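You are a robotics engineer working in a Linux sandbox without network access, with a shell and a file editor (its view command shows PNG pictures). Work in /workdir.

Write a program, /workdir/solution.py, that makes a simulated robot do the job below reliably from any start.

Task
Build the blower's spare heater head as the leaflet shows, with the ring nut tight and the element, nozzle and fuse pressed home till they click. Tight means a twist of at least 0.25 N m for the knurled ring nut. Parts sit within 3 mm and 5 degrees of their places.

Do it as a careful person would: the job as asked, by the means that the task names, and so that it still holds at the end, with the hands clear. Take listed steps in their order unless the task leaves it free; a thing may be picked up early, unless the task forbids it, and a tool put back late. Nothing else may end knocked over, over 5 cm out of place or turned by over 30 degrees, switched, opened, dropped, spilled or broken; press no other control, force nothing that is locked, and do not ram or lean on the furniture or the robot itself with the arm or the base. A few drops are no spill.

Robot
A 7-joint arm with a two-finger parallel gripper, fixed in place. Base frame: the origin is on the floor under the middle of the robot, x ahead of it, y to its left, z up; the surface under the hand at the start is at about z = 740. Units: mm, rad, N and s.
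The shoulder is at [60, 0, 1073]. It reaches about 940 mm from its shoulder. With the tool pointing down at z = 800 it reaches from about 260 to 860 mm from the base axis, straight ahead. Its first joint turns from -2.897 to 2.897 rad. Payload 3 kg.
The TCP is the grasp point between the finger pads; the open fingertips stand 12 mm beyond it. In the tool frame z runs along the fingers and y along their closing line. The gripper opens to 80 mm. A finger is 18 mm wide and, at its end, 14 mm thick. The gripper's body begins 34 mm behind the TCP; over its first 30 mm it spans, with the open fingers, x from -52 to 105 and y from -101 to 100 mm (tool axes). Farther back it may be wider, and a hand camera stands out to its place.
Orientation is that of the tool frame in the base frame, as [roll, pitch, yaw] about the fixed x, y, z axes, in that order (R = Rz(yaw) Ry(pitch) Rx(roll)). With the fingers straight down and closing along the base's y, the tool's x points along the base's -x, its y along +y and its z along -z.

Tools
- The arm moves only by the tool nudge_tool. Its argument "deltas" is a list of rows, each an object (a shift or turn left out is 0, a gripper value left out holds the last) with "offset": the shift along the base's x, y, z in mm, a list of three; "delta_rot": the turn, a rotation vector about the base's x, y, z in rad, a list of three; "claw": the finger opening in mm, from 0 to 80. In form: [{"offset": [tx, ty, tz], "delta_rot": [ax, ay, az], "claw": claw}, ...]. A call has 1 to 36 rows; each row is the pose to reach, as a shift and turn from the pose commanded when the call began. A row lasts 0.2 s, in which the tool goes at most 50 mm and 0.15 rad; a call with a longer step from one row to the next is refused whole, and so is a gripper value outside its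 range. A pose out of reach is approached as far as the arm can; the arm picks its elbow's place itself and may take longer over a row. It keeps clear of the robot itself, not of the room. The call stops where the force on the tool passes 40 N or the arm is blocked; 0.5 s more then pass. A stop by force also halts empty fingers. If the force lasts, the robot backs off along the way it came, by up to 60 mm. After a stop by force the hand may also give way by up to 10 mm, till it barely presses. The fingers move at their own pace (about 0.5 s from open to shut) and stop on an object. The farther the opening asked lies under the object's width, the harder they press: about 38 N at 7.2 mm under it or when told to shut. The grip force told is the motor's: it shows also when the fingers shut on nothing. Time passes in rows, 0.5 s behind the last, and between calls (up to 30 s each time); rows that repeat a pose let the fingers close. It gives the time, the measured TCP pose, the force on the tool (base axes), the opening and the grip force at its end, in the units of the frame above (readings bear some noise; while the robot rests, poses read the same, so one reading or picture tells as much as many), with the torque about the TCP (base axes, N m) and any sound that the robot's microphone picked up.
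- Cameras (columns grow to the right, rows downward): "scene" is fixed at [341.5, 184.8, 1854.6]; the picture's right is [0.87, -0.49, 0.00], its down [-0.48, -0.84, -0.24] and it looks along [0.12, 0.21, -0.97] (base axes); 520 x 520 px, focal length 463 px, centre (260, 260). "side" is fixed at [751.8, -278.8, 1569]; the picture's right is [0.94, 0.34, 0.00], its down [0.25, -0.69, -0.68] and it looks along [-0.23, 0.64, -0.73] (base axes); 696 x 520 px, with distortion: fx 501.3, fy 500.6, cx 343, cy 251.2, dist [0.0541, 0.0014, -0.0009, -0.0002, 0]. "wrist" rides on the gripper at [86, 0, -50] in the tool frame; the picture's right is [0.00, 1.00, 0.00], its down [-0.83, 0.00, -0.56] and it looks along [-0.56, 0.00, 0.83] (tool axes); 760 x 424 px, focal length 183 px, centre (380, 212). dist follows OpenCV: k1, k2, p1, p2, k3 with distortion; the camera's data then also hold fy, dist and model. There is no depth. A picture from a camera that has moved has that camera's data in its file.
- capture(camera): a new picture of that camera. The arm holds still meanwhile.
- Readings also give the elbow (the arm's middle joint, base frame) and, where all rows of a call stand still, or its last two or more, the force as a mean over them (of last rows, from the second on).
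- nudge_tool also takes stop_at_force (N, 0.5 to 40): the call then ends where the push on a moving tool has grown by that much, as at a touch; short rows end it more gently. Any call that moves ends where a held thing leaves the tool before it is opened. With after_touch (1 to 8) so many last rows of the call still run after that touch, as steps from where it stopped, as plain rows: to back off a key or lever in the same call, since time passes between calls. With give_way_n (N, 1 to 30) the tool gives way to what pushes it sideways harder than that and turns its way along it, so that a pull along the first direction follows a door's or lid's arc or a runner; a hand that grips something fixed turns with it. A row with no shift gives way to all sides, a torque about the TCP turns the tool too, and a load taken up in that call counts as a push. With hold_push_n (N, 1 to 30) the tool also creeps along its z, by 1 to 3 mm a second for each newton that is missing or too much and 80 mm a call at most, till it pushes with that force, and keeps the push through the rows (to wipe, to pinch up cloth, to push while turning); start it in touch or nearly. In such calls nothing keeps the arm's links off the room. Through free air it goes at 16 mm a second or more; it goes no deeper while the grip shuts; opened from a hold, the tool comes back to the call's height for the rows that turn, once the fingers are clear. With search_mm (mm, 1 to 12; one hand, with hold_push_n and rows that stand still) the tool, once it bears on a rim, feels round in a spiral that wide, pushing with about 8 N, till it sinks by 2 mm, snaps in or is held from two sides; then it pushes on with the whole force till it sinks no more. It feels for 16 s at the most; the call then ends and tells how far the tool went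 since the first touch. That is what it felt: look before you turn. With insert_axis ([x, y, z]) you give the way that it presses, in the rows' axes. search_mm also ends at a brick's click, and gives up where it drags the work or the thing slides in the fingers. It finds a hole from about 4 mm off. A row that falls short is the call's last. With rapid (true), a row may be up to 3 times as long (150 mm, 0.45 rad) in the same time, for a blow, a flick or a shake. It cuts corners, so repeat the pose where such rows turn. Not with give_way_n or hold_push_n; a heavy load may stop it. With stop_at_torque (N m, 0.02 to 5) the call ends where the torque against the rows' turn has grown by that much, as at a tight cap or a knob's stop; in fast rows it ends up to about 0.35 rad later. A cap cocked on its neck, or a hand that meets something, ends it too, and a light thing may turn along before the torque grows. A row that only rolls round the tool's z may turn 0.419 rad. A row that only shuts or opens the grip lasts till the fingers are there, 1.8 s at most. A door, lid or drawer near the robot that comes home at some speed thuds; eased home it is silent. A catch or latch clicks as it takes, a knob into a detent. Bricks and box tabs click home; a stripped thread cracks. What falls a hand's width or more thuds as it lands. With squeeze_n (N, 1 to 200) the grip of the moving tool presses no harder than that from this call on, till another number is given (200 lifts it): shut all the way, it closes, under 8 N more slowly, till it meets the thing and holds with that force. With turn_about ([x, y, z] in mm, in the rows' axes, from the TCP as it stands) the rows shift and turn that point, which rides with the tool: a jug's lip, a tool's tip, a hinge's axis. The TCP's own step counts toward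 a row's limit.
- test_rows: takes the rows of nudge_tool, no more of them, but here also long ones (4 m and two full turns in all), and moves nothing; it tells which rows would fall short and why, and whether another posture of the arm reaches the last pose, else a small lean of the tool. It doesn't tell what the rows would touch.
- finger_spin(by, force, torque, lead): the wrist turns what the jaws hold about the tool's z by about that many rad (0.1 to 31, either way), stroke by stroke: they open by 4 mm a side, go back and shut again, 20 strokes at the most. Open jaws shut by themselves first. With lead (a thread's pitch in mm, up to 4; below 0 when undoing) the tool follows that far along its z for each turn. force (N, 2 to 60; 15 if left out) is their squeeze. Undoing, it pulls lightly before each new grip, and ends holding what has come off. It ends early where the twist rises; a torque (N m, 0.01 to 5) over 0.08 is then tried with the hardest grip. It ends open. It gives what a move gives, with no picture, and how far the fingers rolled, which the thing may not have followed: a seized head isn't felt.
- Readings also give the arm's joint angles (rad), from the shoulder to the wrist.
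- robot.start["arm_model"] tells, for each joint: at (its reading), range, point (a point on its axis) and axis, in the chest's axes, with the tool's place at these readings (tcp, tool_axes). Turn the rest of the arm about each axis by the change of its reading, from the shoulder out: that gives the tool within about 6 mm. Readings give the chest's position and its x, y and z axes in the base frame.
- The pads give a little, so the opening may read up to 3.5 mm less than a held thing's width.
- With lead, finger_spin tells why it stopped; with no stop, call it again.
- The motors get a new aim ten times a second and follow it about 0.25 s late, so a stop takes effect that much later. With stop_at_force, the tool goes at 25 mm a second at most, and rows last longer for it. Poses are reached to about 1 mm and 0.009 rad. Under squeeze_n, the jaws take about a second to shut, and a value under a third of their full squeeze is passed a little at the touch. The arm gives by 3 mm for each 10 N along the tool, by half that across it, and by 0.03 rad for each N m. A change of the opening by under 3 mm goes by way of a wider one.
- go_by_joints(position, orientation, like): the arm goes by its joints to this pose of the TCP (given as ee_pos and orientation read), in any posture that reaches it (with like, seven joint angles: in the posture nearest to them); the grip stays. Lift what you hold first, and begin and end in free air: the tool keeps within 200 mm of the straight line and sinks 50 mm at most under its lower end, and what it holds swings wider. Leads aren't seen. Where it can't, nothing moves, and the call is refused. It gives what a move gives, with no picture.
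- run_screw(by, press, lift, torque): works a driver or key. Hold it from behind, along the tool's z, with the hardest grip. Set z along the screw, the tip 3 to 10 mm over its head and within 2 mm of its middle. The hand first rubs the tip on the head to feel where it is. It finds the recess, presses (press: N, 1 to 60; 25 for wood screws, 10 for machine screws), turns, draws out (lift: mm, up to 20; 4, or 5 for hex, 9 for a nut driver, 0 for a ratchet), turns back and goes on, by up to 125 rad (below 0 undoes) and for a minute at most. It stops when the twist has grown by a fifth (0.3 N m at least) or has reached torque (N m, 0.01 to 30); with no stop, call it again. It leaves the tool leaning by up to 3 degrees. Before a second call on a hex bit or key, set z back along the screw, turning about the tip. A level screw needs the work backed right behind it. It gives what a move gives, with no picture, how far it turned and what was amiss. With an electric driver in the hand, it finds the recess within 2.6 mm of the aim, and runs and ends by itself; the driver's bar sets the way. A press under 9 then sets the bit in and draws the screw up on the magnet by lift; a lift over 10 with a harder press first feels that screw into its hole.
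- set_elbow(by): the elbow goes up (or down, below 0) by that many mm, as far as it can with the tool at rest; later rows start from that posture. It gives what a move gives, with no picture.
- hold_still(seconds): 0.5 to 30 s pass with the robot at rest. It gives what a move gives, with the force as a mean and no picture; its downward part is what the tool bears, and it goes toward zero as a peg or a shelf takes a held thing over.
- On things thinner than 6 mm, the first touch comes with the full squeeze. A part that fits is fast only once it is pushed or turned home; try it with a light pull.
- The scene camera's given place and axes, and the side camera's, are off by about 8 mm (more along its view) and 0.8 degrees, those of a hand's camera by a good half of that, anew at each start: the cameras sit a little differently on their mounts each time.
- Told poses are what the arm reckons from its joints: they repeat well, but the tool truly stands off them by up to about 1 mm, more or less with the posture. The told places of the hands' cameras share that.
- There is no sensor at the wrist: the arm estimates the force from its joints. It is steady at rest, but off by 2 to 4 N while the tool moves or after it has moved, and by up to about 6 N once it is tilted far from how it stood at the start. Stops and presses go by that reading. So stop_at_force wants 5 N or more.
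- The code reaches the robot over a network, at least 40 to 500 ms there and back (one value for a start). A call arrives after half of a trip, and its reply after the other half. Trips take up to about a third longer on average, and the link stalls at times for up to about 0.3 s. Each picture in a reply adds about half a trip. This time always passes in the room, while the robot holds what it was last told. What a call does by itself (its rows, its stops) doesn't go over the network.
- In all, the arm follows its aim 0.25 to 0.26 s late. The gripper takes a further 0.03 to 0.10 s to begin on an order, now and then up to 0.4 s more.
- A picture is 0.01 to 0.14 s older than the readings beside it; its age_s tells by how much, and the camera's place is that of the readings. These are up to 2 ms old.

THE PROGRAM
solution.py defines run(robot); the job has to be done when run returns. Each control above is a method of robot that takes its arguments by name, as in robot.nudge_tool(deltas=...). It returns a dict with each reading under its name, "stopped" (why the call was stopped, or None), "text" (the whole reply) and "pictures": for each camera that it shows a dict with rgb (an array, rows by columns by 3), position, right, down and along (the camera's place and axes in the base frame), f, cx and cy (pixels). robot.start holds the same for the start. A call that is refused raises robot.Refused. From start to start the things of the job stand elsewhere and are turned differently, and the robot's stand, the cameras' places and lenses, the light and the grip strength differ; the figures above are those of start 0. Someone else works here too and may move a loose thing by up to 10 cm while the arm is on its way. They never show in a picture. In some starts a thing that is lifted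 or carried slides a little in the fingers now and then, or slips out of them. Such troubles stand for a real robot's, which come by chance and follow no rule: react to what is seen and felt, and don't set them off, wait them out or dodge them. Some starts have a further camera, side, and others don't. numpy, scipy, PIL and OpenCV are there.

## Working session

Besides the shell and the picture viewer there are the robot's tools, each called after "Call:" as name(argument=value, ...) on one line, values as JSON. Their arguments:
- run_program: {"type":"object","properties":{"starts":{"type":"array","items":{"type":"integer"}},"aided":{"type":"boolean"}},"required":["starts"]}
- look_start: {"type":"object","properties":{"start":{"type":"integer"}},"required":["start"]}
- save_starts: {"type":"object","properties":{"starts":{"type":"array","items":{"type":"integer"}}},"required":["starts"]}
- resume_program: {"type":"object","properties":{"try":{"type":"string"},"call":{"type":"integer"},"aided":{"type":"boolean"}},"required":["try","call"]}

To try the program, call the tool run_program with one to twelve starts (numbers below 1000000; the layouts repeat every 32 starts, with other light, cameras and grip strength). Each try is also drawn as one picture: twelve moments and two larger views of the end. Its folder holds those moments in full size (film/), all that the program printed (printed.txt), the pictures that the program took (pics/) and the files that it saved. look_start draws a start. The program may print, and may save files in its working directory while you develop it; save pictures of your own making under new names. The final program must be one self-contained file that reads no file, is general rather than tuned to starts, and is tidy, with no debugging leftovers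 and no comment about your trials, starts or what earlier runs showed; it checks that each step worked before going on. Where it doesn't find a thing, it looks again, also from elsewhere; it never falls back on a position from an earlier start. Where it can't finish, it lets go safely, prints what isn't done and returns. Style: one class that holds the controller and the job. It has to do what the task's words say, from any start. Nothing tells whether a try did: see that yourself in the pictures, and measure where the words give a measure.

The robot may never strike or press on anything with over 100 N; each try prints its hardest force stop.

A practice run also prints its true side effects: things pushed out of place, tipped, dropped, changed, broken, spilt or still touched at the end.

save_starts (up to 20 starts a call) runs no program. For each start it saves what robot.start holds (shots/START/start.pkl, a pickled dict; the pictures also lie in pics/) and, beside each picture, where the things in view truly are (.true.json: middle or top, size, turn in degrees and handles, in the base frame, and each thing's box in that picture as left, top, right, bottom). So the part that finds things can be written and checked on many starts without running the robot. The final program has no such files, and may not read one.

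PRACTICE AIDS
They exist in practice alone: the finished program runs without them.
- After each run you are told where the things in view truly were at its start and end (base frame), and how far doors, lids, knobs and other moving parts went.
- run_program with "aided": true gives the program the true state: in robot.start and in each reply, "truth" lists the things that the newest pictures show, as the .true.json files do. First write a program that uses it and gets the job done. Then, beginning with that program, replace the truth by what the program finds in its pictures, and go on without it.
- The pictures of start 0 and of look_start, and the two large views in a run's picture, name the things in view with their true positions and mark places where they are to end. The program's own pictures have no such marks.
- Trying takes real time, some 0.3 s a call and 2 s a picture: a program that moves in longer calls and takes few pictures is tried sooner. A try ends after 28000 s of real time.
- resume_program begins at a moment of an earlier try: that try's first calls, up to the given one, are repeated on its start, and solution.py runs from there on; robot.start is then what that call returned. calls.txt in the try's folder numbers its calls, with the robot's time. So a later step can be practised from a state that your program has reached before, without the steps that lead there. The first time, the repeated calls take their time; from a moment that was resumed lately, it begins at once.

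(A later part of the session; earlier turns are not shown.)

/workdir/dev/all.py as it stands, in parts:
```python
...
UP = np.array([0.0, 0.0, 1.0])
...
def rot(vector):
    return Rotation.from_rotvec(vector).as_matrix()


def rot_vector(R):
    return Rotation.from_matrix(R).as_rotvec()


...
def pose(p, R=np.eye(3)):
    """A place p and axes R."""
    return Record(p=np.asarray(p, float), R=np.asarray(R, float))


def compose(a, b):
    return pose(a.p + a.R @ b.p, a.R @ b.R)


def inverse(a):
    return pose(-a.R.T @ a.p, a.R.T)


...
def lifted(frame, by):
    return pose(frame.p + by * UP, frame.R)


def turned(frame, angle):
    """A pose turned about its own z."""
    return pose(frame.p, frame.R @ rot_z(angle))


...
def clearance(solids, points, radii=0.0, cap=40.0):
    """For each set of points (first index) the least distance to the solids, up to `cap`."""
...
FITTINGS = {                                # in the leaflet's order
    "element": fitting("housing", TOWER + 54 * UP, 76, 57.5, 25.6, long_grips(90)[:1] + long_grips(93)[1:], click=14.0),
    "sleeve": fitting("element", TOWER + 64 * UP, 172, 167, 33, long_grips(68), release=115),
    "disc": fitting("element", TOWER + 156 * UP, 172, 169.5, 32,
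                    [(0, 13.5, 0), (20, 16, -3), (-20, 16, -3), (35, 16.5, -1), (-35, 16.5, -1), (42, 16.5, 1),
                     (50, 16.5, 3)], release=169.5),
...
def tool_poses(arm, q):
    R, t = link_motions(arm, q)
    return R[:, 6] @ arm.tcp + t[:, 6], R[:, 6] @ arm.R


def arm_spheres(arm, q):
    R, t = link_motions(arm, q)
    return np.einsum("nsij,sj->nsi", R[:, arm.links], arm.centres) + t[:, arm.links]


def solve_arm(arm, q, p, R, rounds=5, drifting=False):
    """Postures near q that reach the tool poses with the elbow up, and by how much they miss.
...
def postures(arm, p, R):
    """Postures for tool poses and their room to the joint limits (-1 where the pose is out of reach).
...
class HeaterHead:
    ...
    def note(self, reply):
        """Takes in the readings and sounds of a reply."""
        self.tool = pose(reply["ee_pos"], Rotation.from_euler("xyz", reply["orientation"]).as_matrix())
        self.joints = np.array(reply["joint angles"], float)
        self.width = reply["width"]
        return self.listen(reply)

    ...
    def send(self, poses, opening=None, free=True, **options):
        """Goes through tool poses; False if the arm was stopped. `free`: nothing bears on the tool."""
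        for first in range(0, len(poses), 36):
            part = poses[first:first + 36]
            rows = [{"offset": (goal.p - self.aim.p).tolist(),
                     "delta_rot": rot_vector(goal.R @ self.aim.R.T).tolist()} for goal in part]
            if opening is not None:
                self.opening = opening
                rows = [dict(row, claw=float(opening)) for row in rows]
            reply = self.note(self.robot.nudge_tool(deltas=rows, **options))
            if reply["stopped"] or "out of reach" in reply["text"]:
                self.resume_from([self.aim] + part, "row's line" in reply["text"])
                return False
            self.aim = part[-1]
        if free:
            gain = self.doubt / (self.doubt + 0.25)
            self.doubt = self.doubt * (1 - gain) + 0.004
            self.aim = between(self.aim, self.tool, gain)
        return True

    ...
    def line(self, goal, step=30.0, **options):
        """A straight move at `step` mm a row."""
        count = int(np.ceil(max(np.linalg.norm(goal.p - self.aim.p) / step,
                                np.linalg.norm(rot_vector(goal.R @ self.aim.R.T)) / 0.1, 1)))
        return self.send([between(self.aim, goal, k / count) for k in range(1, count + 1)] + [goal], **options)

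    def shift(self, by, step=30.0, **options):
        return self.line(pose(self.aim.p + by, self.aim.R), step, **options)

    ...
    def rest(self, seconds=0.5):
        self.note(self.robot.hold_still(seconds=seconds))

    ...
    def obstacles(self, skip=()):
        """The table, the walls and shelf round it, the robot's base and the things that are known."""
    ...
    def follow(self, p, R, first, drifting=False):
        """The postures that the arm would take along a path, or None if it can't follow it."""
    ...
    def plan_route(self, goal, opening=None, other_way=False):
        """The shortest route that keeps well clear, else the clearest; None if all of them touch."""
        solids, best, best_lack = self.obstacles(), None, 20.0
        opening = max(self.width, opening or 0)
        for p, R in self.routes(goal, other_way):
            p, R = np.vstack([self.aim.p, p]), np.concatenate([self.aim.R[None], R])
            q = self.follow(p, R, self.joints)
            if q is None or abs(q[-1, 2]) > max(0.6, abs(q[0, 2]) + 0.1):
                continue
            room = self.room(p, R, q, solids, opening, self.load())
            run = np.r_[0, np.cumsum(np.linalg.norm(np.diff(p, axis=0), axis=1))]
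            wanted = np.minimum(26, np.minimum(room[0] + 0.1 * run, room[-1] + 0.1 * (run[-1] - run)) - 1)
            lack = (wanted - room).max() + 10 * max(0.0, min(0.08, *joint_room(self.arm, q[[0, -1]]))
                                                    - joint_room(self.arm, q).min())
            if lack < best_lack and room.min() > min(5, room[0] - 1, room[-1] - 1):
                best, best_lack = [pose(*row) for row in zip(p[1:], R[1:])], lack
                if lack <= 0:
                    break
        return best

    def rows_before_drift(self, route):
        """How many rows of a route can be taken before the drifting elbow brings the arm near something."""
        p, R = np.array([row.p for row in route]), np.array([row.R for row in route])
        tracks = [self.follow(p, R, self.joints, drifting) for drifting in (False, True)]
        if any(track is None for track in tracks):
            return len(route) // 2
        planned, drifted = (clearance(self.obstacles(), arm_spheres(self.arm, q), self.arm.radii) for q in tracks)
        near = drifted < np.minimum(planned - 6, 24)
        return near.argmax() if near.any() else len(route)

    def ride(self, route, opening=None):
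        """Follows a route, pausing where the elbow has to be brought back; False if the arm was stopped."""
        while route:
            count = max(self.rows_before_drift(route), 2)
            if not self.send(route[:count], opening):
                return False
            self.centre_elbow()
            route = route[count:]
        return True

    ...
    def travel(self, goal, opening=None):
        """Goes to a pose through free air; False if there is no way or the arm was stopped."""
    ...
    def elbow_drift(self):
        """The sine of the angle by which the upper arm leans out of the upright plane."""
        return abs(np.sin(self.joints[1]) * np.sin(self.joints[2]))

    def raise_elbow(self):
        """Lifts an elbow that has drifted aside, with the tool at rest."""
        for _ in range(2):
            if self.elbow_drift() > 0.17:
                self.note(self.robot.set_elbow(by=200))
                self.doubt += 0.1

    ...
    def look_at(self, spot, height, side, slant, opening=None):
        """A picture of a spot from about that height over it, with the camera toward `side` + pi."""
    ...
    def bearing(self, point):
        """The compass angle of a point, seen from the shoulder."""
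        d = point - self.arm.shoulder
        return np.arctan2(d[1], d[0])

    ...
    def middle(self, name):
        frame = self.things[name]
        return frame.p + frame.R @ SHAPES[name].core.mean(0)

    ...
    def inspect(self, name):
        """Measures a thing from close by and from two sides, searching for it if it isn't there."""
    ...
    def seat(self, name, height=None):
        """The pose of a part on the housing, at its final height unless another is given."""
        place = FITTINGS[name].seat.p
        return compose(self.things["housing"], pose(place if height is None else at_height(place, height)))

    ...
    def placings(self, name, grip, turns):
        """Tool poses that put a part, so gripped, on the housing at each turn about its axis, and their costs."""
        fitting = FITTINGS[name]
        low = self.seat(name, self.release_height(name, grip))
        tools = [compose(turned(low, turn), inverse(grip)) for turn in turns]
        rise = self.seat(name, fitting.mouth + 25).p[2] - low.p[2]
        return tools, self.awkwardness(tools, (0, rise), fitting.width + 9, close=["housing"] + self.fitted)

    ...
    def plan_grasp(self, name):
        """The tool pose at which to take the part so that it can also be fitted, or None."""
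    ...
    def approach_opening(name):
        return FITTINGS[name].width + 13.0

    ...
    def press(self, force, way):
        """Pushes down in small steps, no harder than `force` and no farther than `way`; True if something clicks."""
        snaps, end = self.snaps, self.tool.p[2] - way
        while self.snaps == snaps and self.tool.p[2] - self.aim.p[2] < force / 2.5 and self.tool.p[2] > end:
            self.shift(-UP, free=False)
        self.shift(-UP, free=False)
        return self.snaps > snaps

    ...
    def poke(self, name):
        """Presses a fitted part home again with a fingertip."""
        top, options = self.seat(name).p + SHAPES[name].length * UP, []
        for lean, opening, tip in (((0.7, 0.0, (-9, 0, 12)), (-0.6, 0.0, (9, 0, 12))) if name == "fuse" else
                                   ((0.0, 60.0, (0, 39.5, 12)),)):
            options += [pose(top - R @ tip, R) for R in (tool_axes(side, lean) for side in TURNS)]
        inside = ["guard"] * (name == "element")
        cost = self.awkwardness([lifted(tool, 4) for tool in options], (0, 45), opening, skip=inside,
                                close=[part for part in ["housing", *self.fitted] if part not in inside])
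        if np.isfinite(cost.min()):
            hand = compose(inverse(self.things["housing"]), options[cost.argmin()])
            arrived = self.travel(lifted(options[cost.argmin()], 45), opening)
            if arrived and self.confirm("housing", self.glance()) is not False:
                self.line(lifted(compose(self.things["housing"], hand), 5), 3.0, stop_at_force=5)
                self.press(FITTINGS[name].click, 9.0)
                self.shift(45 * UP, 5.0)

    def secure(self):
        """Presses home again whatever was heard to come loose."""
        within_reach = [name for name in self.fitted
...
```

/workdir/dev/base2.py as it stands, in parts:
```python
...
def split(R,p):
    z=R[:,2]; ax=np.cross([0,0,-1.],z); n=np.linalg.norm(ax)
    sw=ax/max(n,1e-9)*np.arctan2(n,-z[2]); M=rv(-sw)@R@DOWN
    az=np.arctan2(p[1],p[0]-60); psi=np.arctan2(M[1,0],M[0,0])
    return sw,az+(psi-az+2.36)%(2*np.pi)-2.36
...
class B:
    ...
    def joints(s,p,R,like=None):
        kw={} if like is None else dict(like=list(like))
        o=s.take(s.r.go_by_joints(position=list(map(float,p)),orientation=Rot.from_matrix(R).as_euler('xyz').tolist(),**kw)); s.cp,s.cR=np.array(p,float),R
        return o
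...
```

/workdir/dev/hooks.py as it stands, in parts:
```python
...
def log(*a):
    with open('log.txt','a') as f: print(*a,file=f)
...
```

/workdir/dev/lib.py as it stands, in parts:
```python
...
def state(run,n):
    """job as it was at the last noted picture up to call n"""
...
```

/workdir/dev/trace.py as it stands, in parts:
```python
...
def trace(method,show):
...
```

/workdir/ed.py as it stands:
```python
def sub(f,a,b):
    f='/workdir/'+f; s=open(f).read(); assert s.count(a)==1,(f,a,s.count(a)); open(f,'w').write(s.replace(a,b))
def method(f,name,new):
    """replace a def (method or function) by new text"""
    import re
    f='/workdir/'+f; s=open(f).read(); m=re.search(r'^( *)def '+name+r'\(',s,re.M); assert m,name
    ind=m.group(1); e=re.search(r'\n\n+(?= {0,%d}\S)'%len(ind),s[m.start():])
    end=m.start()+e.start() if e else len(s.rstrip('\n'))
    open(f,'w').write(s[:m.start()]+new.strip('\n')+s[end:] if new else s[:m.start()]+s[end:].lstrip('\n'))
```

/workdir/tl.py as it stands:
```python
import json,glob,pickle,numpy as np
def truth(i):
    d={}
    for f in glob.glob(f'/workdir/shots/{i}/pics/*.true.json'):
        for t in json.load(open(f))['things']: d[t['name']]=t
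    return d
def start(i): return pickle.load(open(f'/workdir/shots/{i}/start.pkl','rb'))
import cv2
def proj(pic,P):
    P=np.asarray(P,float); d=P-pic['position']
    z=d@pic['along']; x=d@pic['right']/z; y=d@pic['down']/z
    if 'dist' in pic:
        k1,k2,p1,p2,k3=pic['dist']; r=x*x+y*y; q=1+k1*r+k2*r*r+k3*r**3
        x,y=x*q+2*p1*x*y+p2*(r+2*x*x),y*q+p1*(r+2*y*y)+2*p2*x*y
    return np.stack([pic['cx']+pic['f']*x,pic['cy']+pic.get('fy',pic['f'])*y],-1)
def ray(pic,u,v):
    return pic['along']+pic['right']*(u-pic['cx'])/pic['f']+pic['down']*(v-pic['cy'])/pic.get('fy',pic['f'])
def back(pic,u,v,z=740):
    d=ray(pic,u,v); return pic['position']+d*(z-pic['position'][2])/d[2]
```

```bash
cd /workdir && python3 - <<'E'
from ed import *
F='src/f_control.py'
method(F,'rows_before_drift','''    def arm_room(self, q):
        """Clearance of the arm's links from everything, for many postures."""
        return clearance(self.obstacles(), arm_spheres(self.arm, q), self.arm.radii)

    def safe_rows(self, route):
        """How many rows of a route can be taken before the elbow drifts far or brings the arm near something."""
        p, R = np.array([row.p for row in route]), np.array([row.R for row in route])
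        planned, drifted = (self.follow(p, R, self.joints, drifting) for drifting in (False, True))
        if planned is None or drifted is None:
            return self.safe_rows(route[:len(route) // 2]) if len(route) > 1 else 0
        room = self.arm_room(drifted)
        astray = (room < np.minimum(self.arm_room(planned) - 6, 24)) | (np.abs(drifted - planned)[:, 4] > 0.45)
        astray[:2] = False
        astray |= room < min(2, self.arm_room(self.joints[None])[0] - 1)
        return astray.argmax() if astray.any() else len(route)
''')
sub(F,'''            count = max(self.rows_before_drift(route), 2)
            if not self.send(route[:count], opening):
''','''            count = self.safe_rows(route)
            if not (count and self.send(route[:count], opening)):
''')
sub(F,'''            if lack < best_lack and room.min() > min(5, room[0] - 1, room[-1] - 1):
                best, best_lack = [pose(*row) for row in zip(p[1:], R[1:])], lack
''','''            route = [pose(*row) for row in zip(p[1:], R[1:])]
            if lack < best_lack and room.min() > min(5, room[0] - 1, room[-1] - 1) and self.safe_rows(route[:4]):
                best, best_lack = route, lack
''')
method(F,'raise_elbow','''    def elbow_can_rise(self):
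        """Whether the forearm keeps off everything while the elbow rises with the tool at rest."""
        q, swept = self.joints, []
        for _ in range(30):
            before, q = q, solve_arm(self.arm, q[None], self.tool.p[None], self.tool.R[None], 3)[0][0]
            swept.append(np.linspace(before, q, 4))
        room = self.arm_room(np.vstack(swept))
        return room.min() > min(4, room[0] - 1)

    def raise_elbow(self):
        """Lifts an elbow that has drifted aside, with the tool at rest."""
        for _ in range(2):
            if self.elbow_drift() > 0.17 and self.elbow_can_rise():
                self.note(self.robot.set_elbow(by=200))
                self.doubt += 0.1
''')
sub('src/i_work.py','''                self.press(FITTINGS[name].click, 9.0)
                self.shift(45 * UP, 5.0)
''','''                self.press(FITTINGS[name].click, 9.0)
                self.shift(45 * UP, 5.0)
            else:
                self.inspect("housing")
''')
E
grep -n "rows_before_drift" -r src dev/*.py mk.sh | grep -v all.py | grep -v final_; cat mk.sh; sed -n 1,203p src/g_look.py
cat > dev/t68.py <<'E'
exec(open('/workdir/dev/lib.py').read())
def fresh():
    job=state('053_start173',406); job.joints=solve_arm(job.arm,np.array([[0.01,0.67,0.04,1.75,-0.04,0.72,-2.35]]),job.tool.p[None],job.tool.R[None],5,True)[0][0]
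    return job
job=fresh(); g=job.plan_grasp('fuse'); goal=lifted(g.tool,60); op=job.approach_opening('fuse')
job.joints=solve_arm(job.arm,np.array([[0.96,1.06,-1.03,2.06,-0.47,-0.25,-1.6]]),goal.p[None],goal.R[None],5,True)[0][0]; job.tool=job.aim=goal
t=time.time(); print('can rise',job.elbow_can_rise(),time.time()-t)
q=job.joints
for k in range(30):
    q,m=solve_arm(job.arm,q[None],goal.p[None],goal.R[None],3); q=q[0]
    if k%2==0: print(k,q,m.round(1),job.arm_room(q[None]).round())
job=fresh()
def send(poses,opening=None,**k):
    p,R=np.array([a.p for a in poses]),np.array([a.R for a in poses]); T=job.follow(p,R,job.joints,True); job.joints=T[-1]; job.aim=job.tool=poses[-1]; print('send',len(poses),job.joints,job.arm_room(T).min().round()); return True
class R_:
    Refused=KeyError
    def go_by_joints(s,position,like,orientation): print('go',np.array(like)); return {'ee_pos':position,'orientation':orientation,'joint angles':like,'width':job.width,'text':'','stopped':None}
    def set_elbow(s,by): print('SET ELBOW'); raise SystemExit
job.send=send; job.robot=R_(); t=time.time()
print(job.travel(goal,op),job.joints,time.time()-t)
E
python3 dev/t68.py
```

```text
dev/t62.py:6:    t=time.time(); n=max(job.rows_before_drift(route),2); t=time.time()-t
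dev/t67.py:9:print('before drift',job.rows_before_drift(r))
dev/trace.py:60:trace('rows_before_drift',lambda s,b,o,r: None if o==len(r) else f'{o} of {len(r)} q{s.joints}')
cd /workdir && cat src/[a-i]*_*.py dev/hooks.py dev/trace.py > solution.py && python -m py_compile solution.py && wc -l solution.py

    # ---- knowing where things are

    def fit(self, name, frame, views, spread):
        """Fits a thing's outline where the other things don't hide it."""
        return fit_outline(SHAPES[name], frame, views, np.array(spread, float), self.solids([name]))

    def fit_freely(self, name, frame, views, slack=3.0):
        """Fits a loose thing; one that turns out to stand straight or lie flat is fitted again as such."""
        if name not in FITTINGS:
            return self.fit(name, frame, views, [slack, slack, 0.5, 1e-4, 1e-4, 0.01 * slack])
        thing = SHAPES[name]
        found = self.fit(name, frame, views, [slack] * 3 + [slack * np.clip(1.2 / thing.length, 0.02, 0.07)] * 3)
        if tilt_of(found.frame) < (0.8 if self.threaded(name, found.frame) else 0.09):
            straight = pose(found.frame.p + thing.length / 2 * (found.frame.R[:, 2] - UP), rot_z(yaw_of(frame)))
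            found = self.fit(name, straight, views, [1, 1, 1, 0.001, 0.001, 1e-5])
        elif abs(found.frame.R[2, 2]) < 0.15:
            axis = found.frame.R[:, 2]
            level = unit(axis * [1, 1, 0])
            flat = pose(found.frame.p + thing.length / 2 * (axis - level), rot(swing(axis, level)) @ found.frame.R)
            flat = self.fit(name, flat, views, [1, 1, 1, 1e-4, 1e-4, 0.02])
            found = flat if flat.support > found.support - 0.04 else found
        floor = self.seat(name).p[2] if self.on_stack(name, found.frame) else TABLE_Z
        sunk = floor - lowest(name, found.frame)
        trust = np.clip(1.2 - sunk / 12, 0.5, 1) * coat_match(thing, found.frame, views, self.solids([name]))
        found.support, found.least = trust * found.support, trust * found.least
        return found

    def guesses(self, name, frame):
        """Poses near the given one that a thing may have instead: higher, lower, turned, tipped, end for end."""
        def about(point, turn, lift=0.0):
            return pose(point + rot(turn) @ (frame.p - point) + lift * UP, rot(turn) @ frame.R)

        if name not in FITTINGS:
            return [about(frame.p + frame.R @ TOWER, turn * UP) for turn in (-0.13, -0.06, 0.06, 0.13)]
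        length, fallen = SHAPES[name].length, name in self.last_seen
        middle, level = frame.p + frame.R[:, 2] * length / 2, unit(np.cross(UP, frame.R[:, 2]))
        found = [lifted(frame, z) for z in (-7, 7)]
        if self.on_stack(name, frame):
            heights = np.arange(self.seat(name).p[2], self.seat(name, FITTINGS[name].mouth + 8).p[2], 7)
            found += [pose(at_height(frame.p, z), frame.R) for z in heights] + self.perches(name) * fallen
        if length < 60:
            found += [about(middle, turn) for turn in ring(0.35, 0, 6)]
            found += [pose(frame.p + by, frame.R) for by in ring(9, 0, 5)]
        if abs(frame.R[2, 2]) < 0.8:
            found += [about(middle, yaw * UP) for yaw in (-0.25, 0.25)]
            found += [pose(frame.p + by * length * frame.R[:, 2], frame.R) for by in (-0.13, 0.13)]
            found += [about(middle, pitch * level, lift + abs(pitch) * length / 2)
                      for pitch, lift in grid((-0.5, -0.25, 0.25, 0.5), (-8, 6))]
            found += [grounded(name, about(middle, pitch * level)) for pitch in (-0.75, 0.75) * fallen]
            end_for_end = np.pi * unit(np.cross(level, frame.R[:, 2]))
            found += [about(middle + by * frame.R[:, 2], end_for_end) for by in (-3, 3)]
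        elif fallen and length > 60:
            found += [about(frame.p, turn) for turn in ring(0.2, 0, 6)]
        if abs(frame.R[2, 2]) > 0.3:
            found.append(pose(middle - length / 2 * UP, rot_z(yaw_of(frame))))
        return found

    def fit_thoroughly(self, name, frame, views):
        """Fits a loose thing from many first guesses, and again from the best of them while that helps."""
        best = self.fit_freely(name, frame, views)
        for _ in range(3):
            before = best
            best = max([best] + [self.fit_freely(name, guess, views) for guess in self.guesses(name, frame)],
                       key=lambda found: found.support)
            frame = best.frame
            if best.support < before.support + 0.03:
                break
        if name in self.last_seen and name in ("nut", "guard", "nozzle", "fuse") and abs(frame.R[2, 2]) > 0.8:
            flipped = self.fit_freely(name, upended(name, frame), views)
            if flipped.support > best.support + 0.02 * frame.R[2, 2]:
                best = flipped
        return best

    def put(self, name, frame):
        """Notes a thing's pose; what is fitted goes along with the housing."""
        if name == "housing" and name in self.things:
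            motion = compose(frame, inverse(self.things[name]))
            self.things.update({part: compose(motion, self.things[part]) for part in self.fitted})
        self.things[name] = frame

    def middle(self, name):
        frame = self.things[name]
        return frame.p + frame.R @ SHAPES[name].core.mean(0)

    def scan(self, views, points, lost=()):
        """Checks the known things against the views and looks on the grid for those that are missing."""
        missing = []
        for name in SHAPES:
            if name == self.held or name in self.fitted:
                continue
            if name in lost or name not in self.things:
                missing.append(name)
            elif name != "leaflet" and np.linalg.norm(points - self.things[name].p, axis=2).min() < 40:
                found = self.fit_freely(name, self.things[name], nearest(views, self.things[name]), 1.5)
                if found.count > len(SHAPES[name].edges) and found.support < SEEN:
                    missing.append(name)
        layer = make_layers(views, points)
        for k, name in enumerate(missing):
            options = self.candidates(name, layer, points, missing[k:] + self.fitted * (name == "housing"))
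            if name in self.things and name != "housing":
                self.last_seen[name] = self.things.pop(name).p
            best, merit = None, 0.15
            for score, frame in options:
                found = self.fit_freely(name, frame, nearest(views, frame))
                if found.support > SEEN and min(score, 1.3) * found.support > merit:
                    best, merit = found.frame, min(score, 1.3) * found.support
            if best is None and name in lost:
                best = self.find_leaning(name, [frame for _, frame in options], views)
            if best is not None:
                self.put(name, self.fit_thoroughly(name, best, nearest(views, best)).frame)

    def candidates(self, name, layer, points, unsure):
        """Likely poses of a thing as (score, pose), clear of all others except those whose places are unsure."""
        solids = [Record(**{**vars(s), "half": s.half + 4 * (other == "leaflet")})
                  for other, frame in self.things.items() if other not in unsure
                  for s in placed(frame, SHAPES[other].solids)]
        floors, count = ((0, 9), 5) if name in FITTINGS else ((0,), 3)
        options = propose(SHAPES[name], layer, points, floors, solids, count)
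        if name == "element" and "element board" in self.things:
            stand = compose(self.things["element board"], ELEMENT_STAND)
            options = [(1.3, stand)] + [option for option in options if np.linalg.norm(option[1].p - stand.p) > 15]
        if name in self.last_seen and name == self.next_part() and "housing" in self.things:
            options += [(1.0, place) for place in [self.resting(name), *self.perches(name)]]
        return options

    def find_leaning(self, name, frames, views):
        """The pose of a part that leans on the housing, starting from those poses that lie flat by it; or None."""
        for frame in frames if name in FITTINGS and "housing" in self.things else ():
            if tilt_of(frame) > 1 and np.linalg.norm(frame.p - self.things["housing"].p) < 190:
                found = self.fit_thoroughly(name, frame, nearest(views, frame))
                if found.support > SEEN + 0.07:
                    return found.frame
        return None

    def survey(self):
        """Looks over the whole table, sets the hand camera right and finds the things."""
        views = self.survey_views(80.0)
        if len(views) < 4:
            raise RuntimeError("the table can't be looked over")
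        self.mount = calibrate(views, self.mount, self.table_points(1.5))
        for view in views:
            view.free = hand_mask(view, self.mount, self.width)
        self.table = find_table(views, self.table.p, yaw_of(self.table) + np.radians(np.arange(-2, 2.1, 0.5)), 30, 4.0)
        self.scan(views, self.table_points(3.0))
        for name in SHAPES:
            if name not in self.things and "board" not in name:
                self.search(name)

    def search(self, name):
        """Looks for a thing round its last place, then over the whole table."""
        print(f"Looking for the {name}.")
        spot = self.middle(name) if name in self.things else self.last_seen.get(name)
        for attempt in range(0 if spot is not None else 1, 3):
            if attempt == 0:
                spot = at_height(spot, TABLE_Z)
                views = [self.look_at(spot, 290, self.bearing(spot) + twist, 0.3) for twist in (-0.9, 0.9, 2.7)]
                points = plan_points(spot, yaw_of(self.table), 210, 3.0)
            else:
                views, points = self.survey_views(shift=60.0 * (attempt - 1)), self.table_points(3.0)
            views = [view for view in views if view is not None]
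            before = self.things.get(name)
            if len(views) > 1:
                self.scan(views, points, lost=[name])
            if name in self.things and self.things[name] is not before:
                return
        raise RuntimeError(f"the {name} can't be found")

    def inspect(self, name):
        """Measures a thing from close by and from two sides, searching for it if it isn't there."""
        for _ in range(4):
            if name in self.things:
                spot = self.middle(name)
                twists = sorted((-0.1, 2.0), key=lambda t: abs(t - to_polar(self.arm, self.aim.p, self.aim.R)[5]))
                height = 175 if name == "housing" else 105 + 0.45 * SHAPES[name].length
                views = [self.look_at(spot, height, self.bearing(spot) + twist, 0.5) for twist in twists]
                views = [view for view in views if view is not None]
                found = views and self.fit_thoroughly(name, self.things[name], views)
                if found and found.least > SEEN:
                    self.put(name, found.frame)
                    return views
            self.search(name)
        raise RuntimeError(f"the {name} can't be made out")

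    def find_pins(self, views):
        """Sees at which end a lying element has its pins and how they are turned; False if they can't be seen."""
        rolls, views = np.arange(60) * np.pi / 60, list(views)
        for _ in range(2):
            frame, found = self.things["element"], []
            views.append(self.look_at(frame.p, 90, np.arctan2(frame.R[1, 2], frame.R[0, 2]), 0.7))
            views = [view for view in views if view is not None]
            for end in frame, self.fit_freely("element", upended("element", frame), views).frame:
                pins = end.p + PINS @ (end.R @ rot_z(rolls)).swapaxes(1, 2)
                solids = self.solids(["element"]) + placed(end, SHAPES["element"].inner[1:])
                votes = np.array([colour_votes(tones_at(view, pins)[0] - view.tone, "brass") for view in views])
                shown = ~np.reshape([hidden(solids, view.o, pins.reshape(-1, 3), 0) for view in views], votes.shape)
                score = ndimage.gaussian_filter1d((votes * shown).sum((0, 2)) / (shown.sum((0, 2)) + 5), 2, mode="wrap")
                found.append((score.max(), score.max() - score.min(), turned(end, rolls[score.argmax()])))
            _, contrast, best = max(found, key=lambda other: other[0])
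            self.things["element"] = best if contrast > 0.1 else upended("element", frame)
            if contrast > 0.1 and best.R[:, 2] @ frame.R[:, 2] > 0:
                return True
        return False
can rise False 0.06621694564819336
0 [ 0.96  1.06 -1.02  2.06 -0.42 -0.25 -1.64] [0.] [19.]
2 [ 0.95  1.05 -0.99  2.07 -0.33 -0.25 -1.74] [0.] [19.]
4 [ 0.95  1.04 -0.97  2.08 -0.23 -0.25 -1.84] [0.] [19.]
6 [ 0.94  1.03 -0.94  2.09 -0.12 -0.25 -1.95] [0.] [19.]
8 [ 0.94  1.02 -0.91  2.09 -0.01 -0.25 -2.05] [0.] [19.]
10 [ 0.93  1.01 -0.88  2.09  0.1  -0.25 -2.17] [0.] [19.]
12 [ 0.92  1.01 -0.85  2.08  0.22 -0.25 -2.28] [0.] [19.]
14 [ 0.91  1.   -0.82  2.07  0.33 -0.25 -2.4 ] [0.] [19.]
16 [ 0.9   0.99 -0.79  2.06  0.45 -0.25 -2.52] [0.] [19.]
18 [ 0.89  0.99 -0.76  2.04  0.56 -0.26 -2.64] [0.] [19.]
20 [ 0.87  0.98 -0.72  2.03  0.68 -0.26 -2.75] [0.] [13.]
22 [ 0.86  0.98 -0.69  2.    0.79 -0.26 -2.87] [0.] [4.]
24 [ 0.84  0.98 -0.67  1.98  0.89 -0.27 -2.98] [0.] [-4.]
26 [ 0.82  0.97 -0.64  1.96  1.   -0.28 -3.1 ] [0.] [-12.]
28 [ 0.8   0.96 -0.6   1.93  1.11 -0.29 -3.22] [0.] [-20.]
send 9 [ 0.36  0.66 -0.37  1.98 -0.46  0.15 -2.07] 22.0
go [ 0.    0.63 -0.02  1.91 -0.97  0.28 -1.73]
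send 4 [ 0.49  0.71 -0.53  1.85 -1.84  0.21 -0.65] 19.0
go [ 0.04  0.63 -0.    1.89 -1.93  0.45 -0.79]
True [ 0.04  0.63 -0.    1.89 -1.93  0.45 -0.79] 0.4425661563873291
```

```bash
cd /workdir && python3 - <<'E'
from ed import *
F='src/f_control.py'
method(F,'elbow_can_rise','''    def elbow_can_rise(self):
        """Whether the forearm keeps off everything while the elbow rises with the tool at rest."""
        swept = [self.joints[None]]
        while len(swept) < 2 or len(swept) < 200 and np.abs(swept[-1] - swept[-2]).max() > 0.002:
            swept.append(solve_arm(self.arm, swept[-1], self.tool.p[None], self.tool.R[None], 3)[0])
        room = self.arm_room(np.vstack(swept))
        return room.min() > min(4, room[0] - 1)
''')
sub('dev/trace.py',"trace('rows_before_drift',lambda s,b,o,r: None if o==len(r) else f'{o} of {len(r)} q{s.joints}')","trace('safe_rows',lambda s,b,o,r: None if o==len(r) or len(r)<5 and o else f'{o} of {len(r)} q{s.joints}')\ntrace('elbow_can_rise',lambda s,b,o: None if o else f'False q{s.joints}')")
E
sed -n 1,30p dev/trace.py; python3 dev/t68.py | (head -1; tail -5)
cat > dev/t69.py <<'E'
# every logged elbow raise of earlier runs: would it still be allowed?
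exec(open('/workdir/dev/lib.py').read())
import re
for f in sorted(glob.glob('/workdir/runs/049_*/log.txt')+glob.glob('/workdir/runs/053_*/log.txt')):
    run=f.split('/')[-2]; L=[l for l in open(f) if 'raise_elbow' in l]; res=[]; job=None; last=-99
    for l in L[:40:2]:
        n=int(l.split()[0]); q=np.array([float(x) for x in re.findall(r'q\[(.*?)\]',l)[0].split()]); q3=float(re.findall(r'raise_elbow (\S+)',l)[0])
        if job is None or n-last>60: job=state(run,n); last=n
        p,R=tool_poses(job.arm,q[None]); job.tool=pose(p[0],R[0]); job.joints=q
        t=time.time(); ok=job.elbow_can_rise(); res.append(f"{'ok' if ok else 'NO@%d'%n}:{job.arm_room(q[None])[0]:.0f}")
    print(run,len(L),' '.join(res),flush=True)
E
timeout 200 python3 dev/t69.py
```

```text
SHORT={'heater housing':'housing','mica sleeve':'sleeve','diffuser disc':'disc','ribbed guard':'guard','heating element':'element','knurled ring nut':'nut','copper nozzle':'nozzle','thermal fuse':'fuse','heater leaflet':'leaflet'}
def tru(job,name):
    t={SHORT.get(k,k):v for k,v in job.robot.truth.items()}.get(name)
    return '' if t is None else f"T{name} {t['centre']} y{t['yaw']:.0f} t{t['tilt']} {t['foot_top_z']}"
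def fr(name,f):
    c=f.p+f.R[:,2]*(SHAPES[name].length/2 if name in FITTINGS else 38)
    return f'{name} {c.round(1)} y{np.degrees(yaw_of(f)):.1f} t{np.degrees(tilt_of(f)):.1f}'
def gr(g): return 'None' if g is None else f'{g.p.round(2)} ax{np.degrees(np.arctan2(g.R[0,2],-g.R[2,2])):.2f}'
def trace(method,show):
    inner=getattr(HeaterHead,method)
    def outer(self,*a,**k):
        before=Record(things=dict(self.things),grip=self.grip,held=self.held,fits=len(FITS),n=self.robot.n,q=self.joints)
        if method=='wrench': self.robot.widths=[]; self.robot.twists=[]
        out=inner(self,*a,**k)
        try:
            text=show(self,before,out,*a,**k)
        except Exception as e: text=f'trace error {e!r}'
        if text is not None: log(f"{self.robot.n:4d} {self.robot.last['clock']:6.1f} {method}",text)
        return out
    setattr(HeaterHead,method,outer)
FITS=[]
_fo=fit_outline
def fit_outline(thing,*a,**k):
    f=_fo(thing,*a,**k); FITS.append(f); return f
def note_shot(s,**k):
    if s.robot.shots: s.robot.shots[-1].setdefault('notes',[]).append(dict(k,things={n:(f.p,f.R) for n,f in s.things.items()},held=s.held,grip=s.grip and (s.grip.p,s.grip.R),fitted=list(s.fitted),last_seen=dict(s.last_seen),mount=(s.mount.p,s.mount.R),table=(s.table.p,s.table.R)))
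trace('glance',lambda s,b,o: note_shot(s,what='glance'))
trace('survey',lambda s,b,o: ' '.join(n for n in SHAPES if n not in s.things))
can rise False 0.09283614158630371
049_start148 2 ok:40
049_start149 0 
049_start150 0 
049_start151 4 ok:40 ok:40
049_start152 5 ok:40 ok:40 ok:40
049_start153 8 ok:40 ok:40 ok:40 ok:40
049_start154 2 ok:40
049_start155 86 ok:25 ok:25 ok:25 ok:25 ok:25 ok:25 ok:25 ok:25 ok:25 ok:25 ok:25 ok:25 ok:25 ok:25 ok:25 ok:25 ok:25 ok:25 ok:25 ok:25
049_start156 0 
049_start157 3 ok:40 ok:40
053_start166 1 ok:40
053_start167 2 ok:40
053_start168 6 ok:40 NO@382:-26 ok:40
053_start169 8 ok:40 ok:32 ok:30 ok:27
053_start170 0 
053_start171 2 ok:40
053_start172 1 ok:40
053_start173 8 ok:32 ok:29 NO@411:-32 NO@416:-37
053_start174 0 
053_start175 0 
```

```bash
cd /workdir && python3 dev/t68.py | tail -5; grep -l leant runs/053_*/log.txt; grep -n -B8 -A8 "^ 382 " runs/053_start168/log.txt | cut -c1-220 | head -40
```

```text
send 9 [ 0.36  0.66 -0.37  1.98 -0.46  0.15 -2.07] 22.0
go [ 0.    0.63 -0.02  1.91 -0.97  0.28 -1.73]
send 4 [ 0.49  0.71 -0.53  1.85 -1.84  0.21 -0.65] 19.0
go [ 0.04  0.63 -0.    1.89 -1.93  0.45 -0.79]
True [ 0.04  0.63 -0.    1.89 -1.93  0.45 -0.79] 0.3770158290863037
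runs/053_start168/log.txt
runs/053_start173/log.txt
180- 367  714.0 press True z 941.2 foot [  0.26   1.11 179.76] c2
181- 372  719.7 confirm True housing [667.8  -3.2 778.7] y-126.1 t0.0 d[-0.21  0.07  0.  ] sup 0.49/149 
182- 372  719.7 confirm True nozzle [668.8  15.6 947.7] y-126.3 t0.0 d[-0.01  0.88  0.01] sup 0.59/94 
183- 372  719.7 insert nozzle True c2
184- 377  734.3 swing_joints True q[-0.24  0.59  0.01  1.87 -0.01  0.69 -1.96]
185- 379  735.6 inspect fuse [ 682.1 -169.1  760.4] y-1.5 t0.0 sup 0.49 
186-   >> 381 743.6 ['out of reach, approached as far as the arm can: row 1', 'the forearm leant on something, up to 8 N']
187-   >> 382 744.8 ['out of reach, approached as far as the arm can: row 1', 'the forearm leant on something, up to 10 N']
188: 382  744.8 raise_elbow -1.10 -> q[ 0.26  0.82 -0.26  1.99  1.17 -0.52 -3.47]
189-   >> 383 746.1 ['the forearm leant on something, up to 9 N']
190- 384  746.1 confirm True fuse [ 681.7 -169.3  760.4] y-1.5 t0.0 d[-0.36 -0.15 -0.  ] sup 0.48/64 
191-   >> 385 747.6 ['the forearm leant on something, up to 11 N']
192-   >> 386 751.1 ['the forearm leant on something, up to 21 N']
193- 390  756.5 measure_grip None w15.1 [-27.96  -0.    22.61] ax50.13 -> [-28.01   0.    22.58] ax50.22 near 0.42/19 best 0.49 n8  fuse [ 681.7 -169.7  819.8] y-1.5 t0.1 
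194- 390  756.5 take fuse True c0.4 w15.1 q[ 0.51  0.89 -0.56  2.07  0.97 -0.38 -3.1 ]
195-   >> 391 758.6 ['out of reach, approached as far as the arm can: row 1', 'the forearm leant on something, up to 8 N']
196-   >> 392 759.9 ['out of reach, approached as far as the arm can: row 1', 'the forearm leant on something, up to 14 N']
```

```bash
cd /workdir && nproc && cat > dev/t70.py <<'E'
# kinematic dry run of the late steps with the drifting elbow
exec(open('/workdir/dev/lib.py').read())
import re,multiprocessing as mp
class Kin:
    Refused=KeyError
    def __init__(s,job): s.j=job; s.worst=99; s.ev=[]; s.q=job.joints; s.t=job.tool; s.where=''
    def reply(s,stopped=None,text=''):
        return {'ee_pos':s.t.p,'orientation':Rotation.from_matrix(s.t.R).as_euler('xyz'),'joint angles':s.q,'width':s.j.width,'text':text,'stopped':stopped}
    def chk(s,Q,what):
        r=s.j.arm_room(np.array(Q)).min()
        if r<s.worst: s.worst=r; s.where=what
    def nudge_tool(s,deltas,**k):
        a=s.j.aim; Q=[s.q]
        for d in deltas:
            t=pose(a.p+d['offset'],rot(np.array(d['delta_rot']))@a.R); q,m=solve_arm(s.j.arm,Q[-1][None],t.p[None],t.R[None],4,True); Q.append(q[0]); s.t=t
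            if m[0]>4: s.ev.append('SHORT'); s.q=Q[-1]; p,R=tool_poses(s.j.arm,q); s.t=pose(p[0],R[0]); s.chk(Q,'rows'); return s.reply(None,'out of reach')
        s.q=Q[-1]; s.chk(Q,'rows'); return s.reply()
    def go_by_joints(s,position,orientation,like):
        s.chk(np.linspace(s.q,like,30),'joints'); s.q=np.array(like); s.t=pose(position,Rotation.from_euler('xyz',orientation).as_matrix()); s.ev.append('j'); return s.reply()
    def set_elbow(s,by):
        Q=[s.q]
        for _ in range(150): Q.append(solve_arm(s.j.arm,Q[-1][None],s.t.p[None],s.t.R[None],3)[0][0])
        s.q=Q[-1]; s.chk(Q,'elbow'); s.ev.append('E'); return s.reply()
def one(a):
    run,name,n,q=a
    job=state(run,n); job.joints=solve_arm(job.arm,q[None],job.tool.p[None],job.tool.R[None],6,True)[0][0]; job.opening=job.width
    K=job.robot=Kin(job); job.glance=lambda:None; out=[]
    for tries in range(3):
        g=job.plan_grasp(name)
        if not g: return f'{run} {name} no grasp'
        ok=job.travel(lifted(g.tool,60),job.approach_opening(name)); out.append('T' if ok else 'xT')
        if ok: break
    job.width=job.approach_opening(name); out.append('d%.2f'%job.elbow_drift()); job.line(g.tool,5.)
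    job.held,job.grip=name,compose(inverse(g.tool),g.frame); del job.things[name]; job.width=FITTINGS[name].width; job.shift(60*UP,6.)
    for tries in range(3):
        turns=job.turns(name); tools,cost=job.placings(name,job.grip,turns); cost+=0.25*np.array([np.linalg.norm(rot_vector(t.R@job.aim.R.T)) for t in tools])
        ok=job.travel(compose(turned(job.seat(name,FITTINGS[name].mouth+32),turns[cost.argmin()]),inverse(job.grip))); out.append('P' if ok else 'xP')
        if ok: break
        spot=job.middle('housing')
        for tw in (-0.1,2.0): job.look_at(spot,175,job.bearing(spot)+tw,0.5)
    out.append('d%.2f'%job.elbow_drift()); top=job.aim; job.line(tools[cost.argmin()],4.); job.held=None; job.line(top,12.); job.things[name]=job.seat(name); job.fitted=list(job.fitted)+[name]
    spot=job.middle('housing'); job.glance=lambda:True
    out+=['L' if job.look_at(spot,175,job.bearing(spot)+tw,0.5) else 'xL' for tw in (-0.1,2.0)]
    return f"{run} {name} worst {K.worst:.0f} ({K.where}) {' '.join(out)} {''.join(K.ev)}"
A=[]
for f in sorted(glob.glob('/workdir/runs/04[79]_*/log.txt')+glob.glob('/workdir/runs/053_*/log.txt')):
    run=f.split('/')[-2]; q=None; seen=set()
    for l in open(f):
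        m=re.findall(r' q\[(.*?)\]',l)
        if m: q=np.array([float(x) for x in m[0].split()])
        m=re.match(r'\s*(\d+)\s+\S+ inspect (fuse|nozzle)',l)
        if m and m[2] not in seen and m[2] in sys.argv: seen.add(m[2]); A.append((run,m[2],int(m[1]),q))
with mp.Pool(4) as P:
    for r in P.imap(one,A): print(r,flush=True)
E
OMP_NUM_THREADS=1 OPENBLAS_NUM_THREADS=1 timeout 280 python3 dev/t70.py fuse
```

```text
2
047_start138 fuse worst 7 (rows) T d0.01 P d0.00 L L jjjjj
047_start139 fuse worst 21 (rows) T d0.00 P d0.00 L L jjj
047_start140 fuse worst 40 (rows) T d0.00 P d0.00 L L j
047_start141 fuse worst 26 (rows) T d0.00 P d0.05 L L jj
047_start142 fuse worst 22 (rows) T d0.00 P d0.00 L L jjj
047_start143 fuse worst 27 (rows) T d0.00 P d0.00 L L jjj
047_start144 fuse worst 40 (rows) T d0.01 P d0.00 L L jj
047_start146 fuse worst 40 (rows) T d0.00 P d0.00 L L jjj
047_start147 fuse no grasp
047_start177 fuse worst 26 (rows) T d0.00 P d0.00 L L jjj
049_start148 fuse worst 22 (rows) T d0.00 P d0.00 L L jj
049_start149 fuse worst 5 (rows) T d0.00 P d0.00 L L jj
049_start150 fuse worst 30 (rows) T d0.05 P d0.00 L L jE
049_start151 fuse worst 35 (rows) T d0.01 P d0.04 L L jjj
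049_start152 fuse worst 40 (rows) T d0.01 P d0.07 L L jjj
049_start153 fuse worst 40 (rows) T d0.00 P d0.06 L L jj
049_start154 fuse worst 40 (rows) T d0.00 P d0.06 L L jj
049_start155 fuse worst 31 (rows) T d0.00 xP P d0.00 L L jjjjjjj
049_start156 fuse worst 36 (rows) T d0.03 P d0.00 L L E
049_start157 fuse worst 40 (rows) T d0.04 P d0.00 L L jj
053_start166 fuse worst 40 (rows) T d0.00 P d0.03 L L jj
053_start167 fuse worst 40 (rows) T d0.00 P d0.01 L L j
053_start168 fuse worst 38 (rows) T d0.00 P d0.03 L L jjjjj
053_start169 fuse worst 40 (rows) T d0.00 P d0.03 L L j
053_start170 fuse worst 9 (rows) T d0.01 P d0.00 L L jjjj
053_start171 fuse worst 31 (rows) T d0.00 P d0.00 L L jjj
053_start172 fuse worst 40 (rows) T d0.01 P d0.00 L L j
053_start173 fuse worst 19 (rows) T d0.00 P d0.00 L L jjjj
053_start174 fuse worst 19 (rows) T d0.00 P d0.00 L L jjj
053_start175 fuse worst 27 (rows) T d0.00 P d0.00 L L jjj
```

```bash
cd /workdir && awk 'length>120' src/*.py | wc -l; sh mk.sh
```

```text
0
2332 solution.py
```

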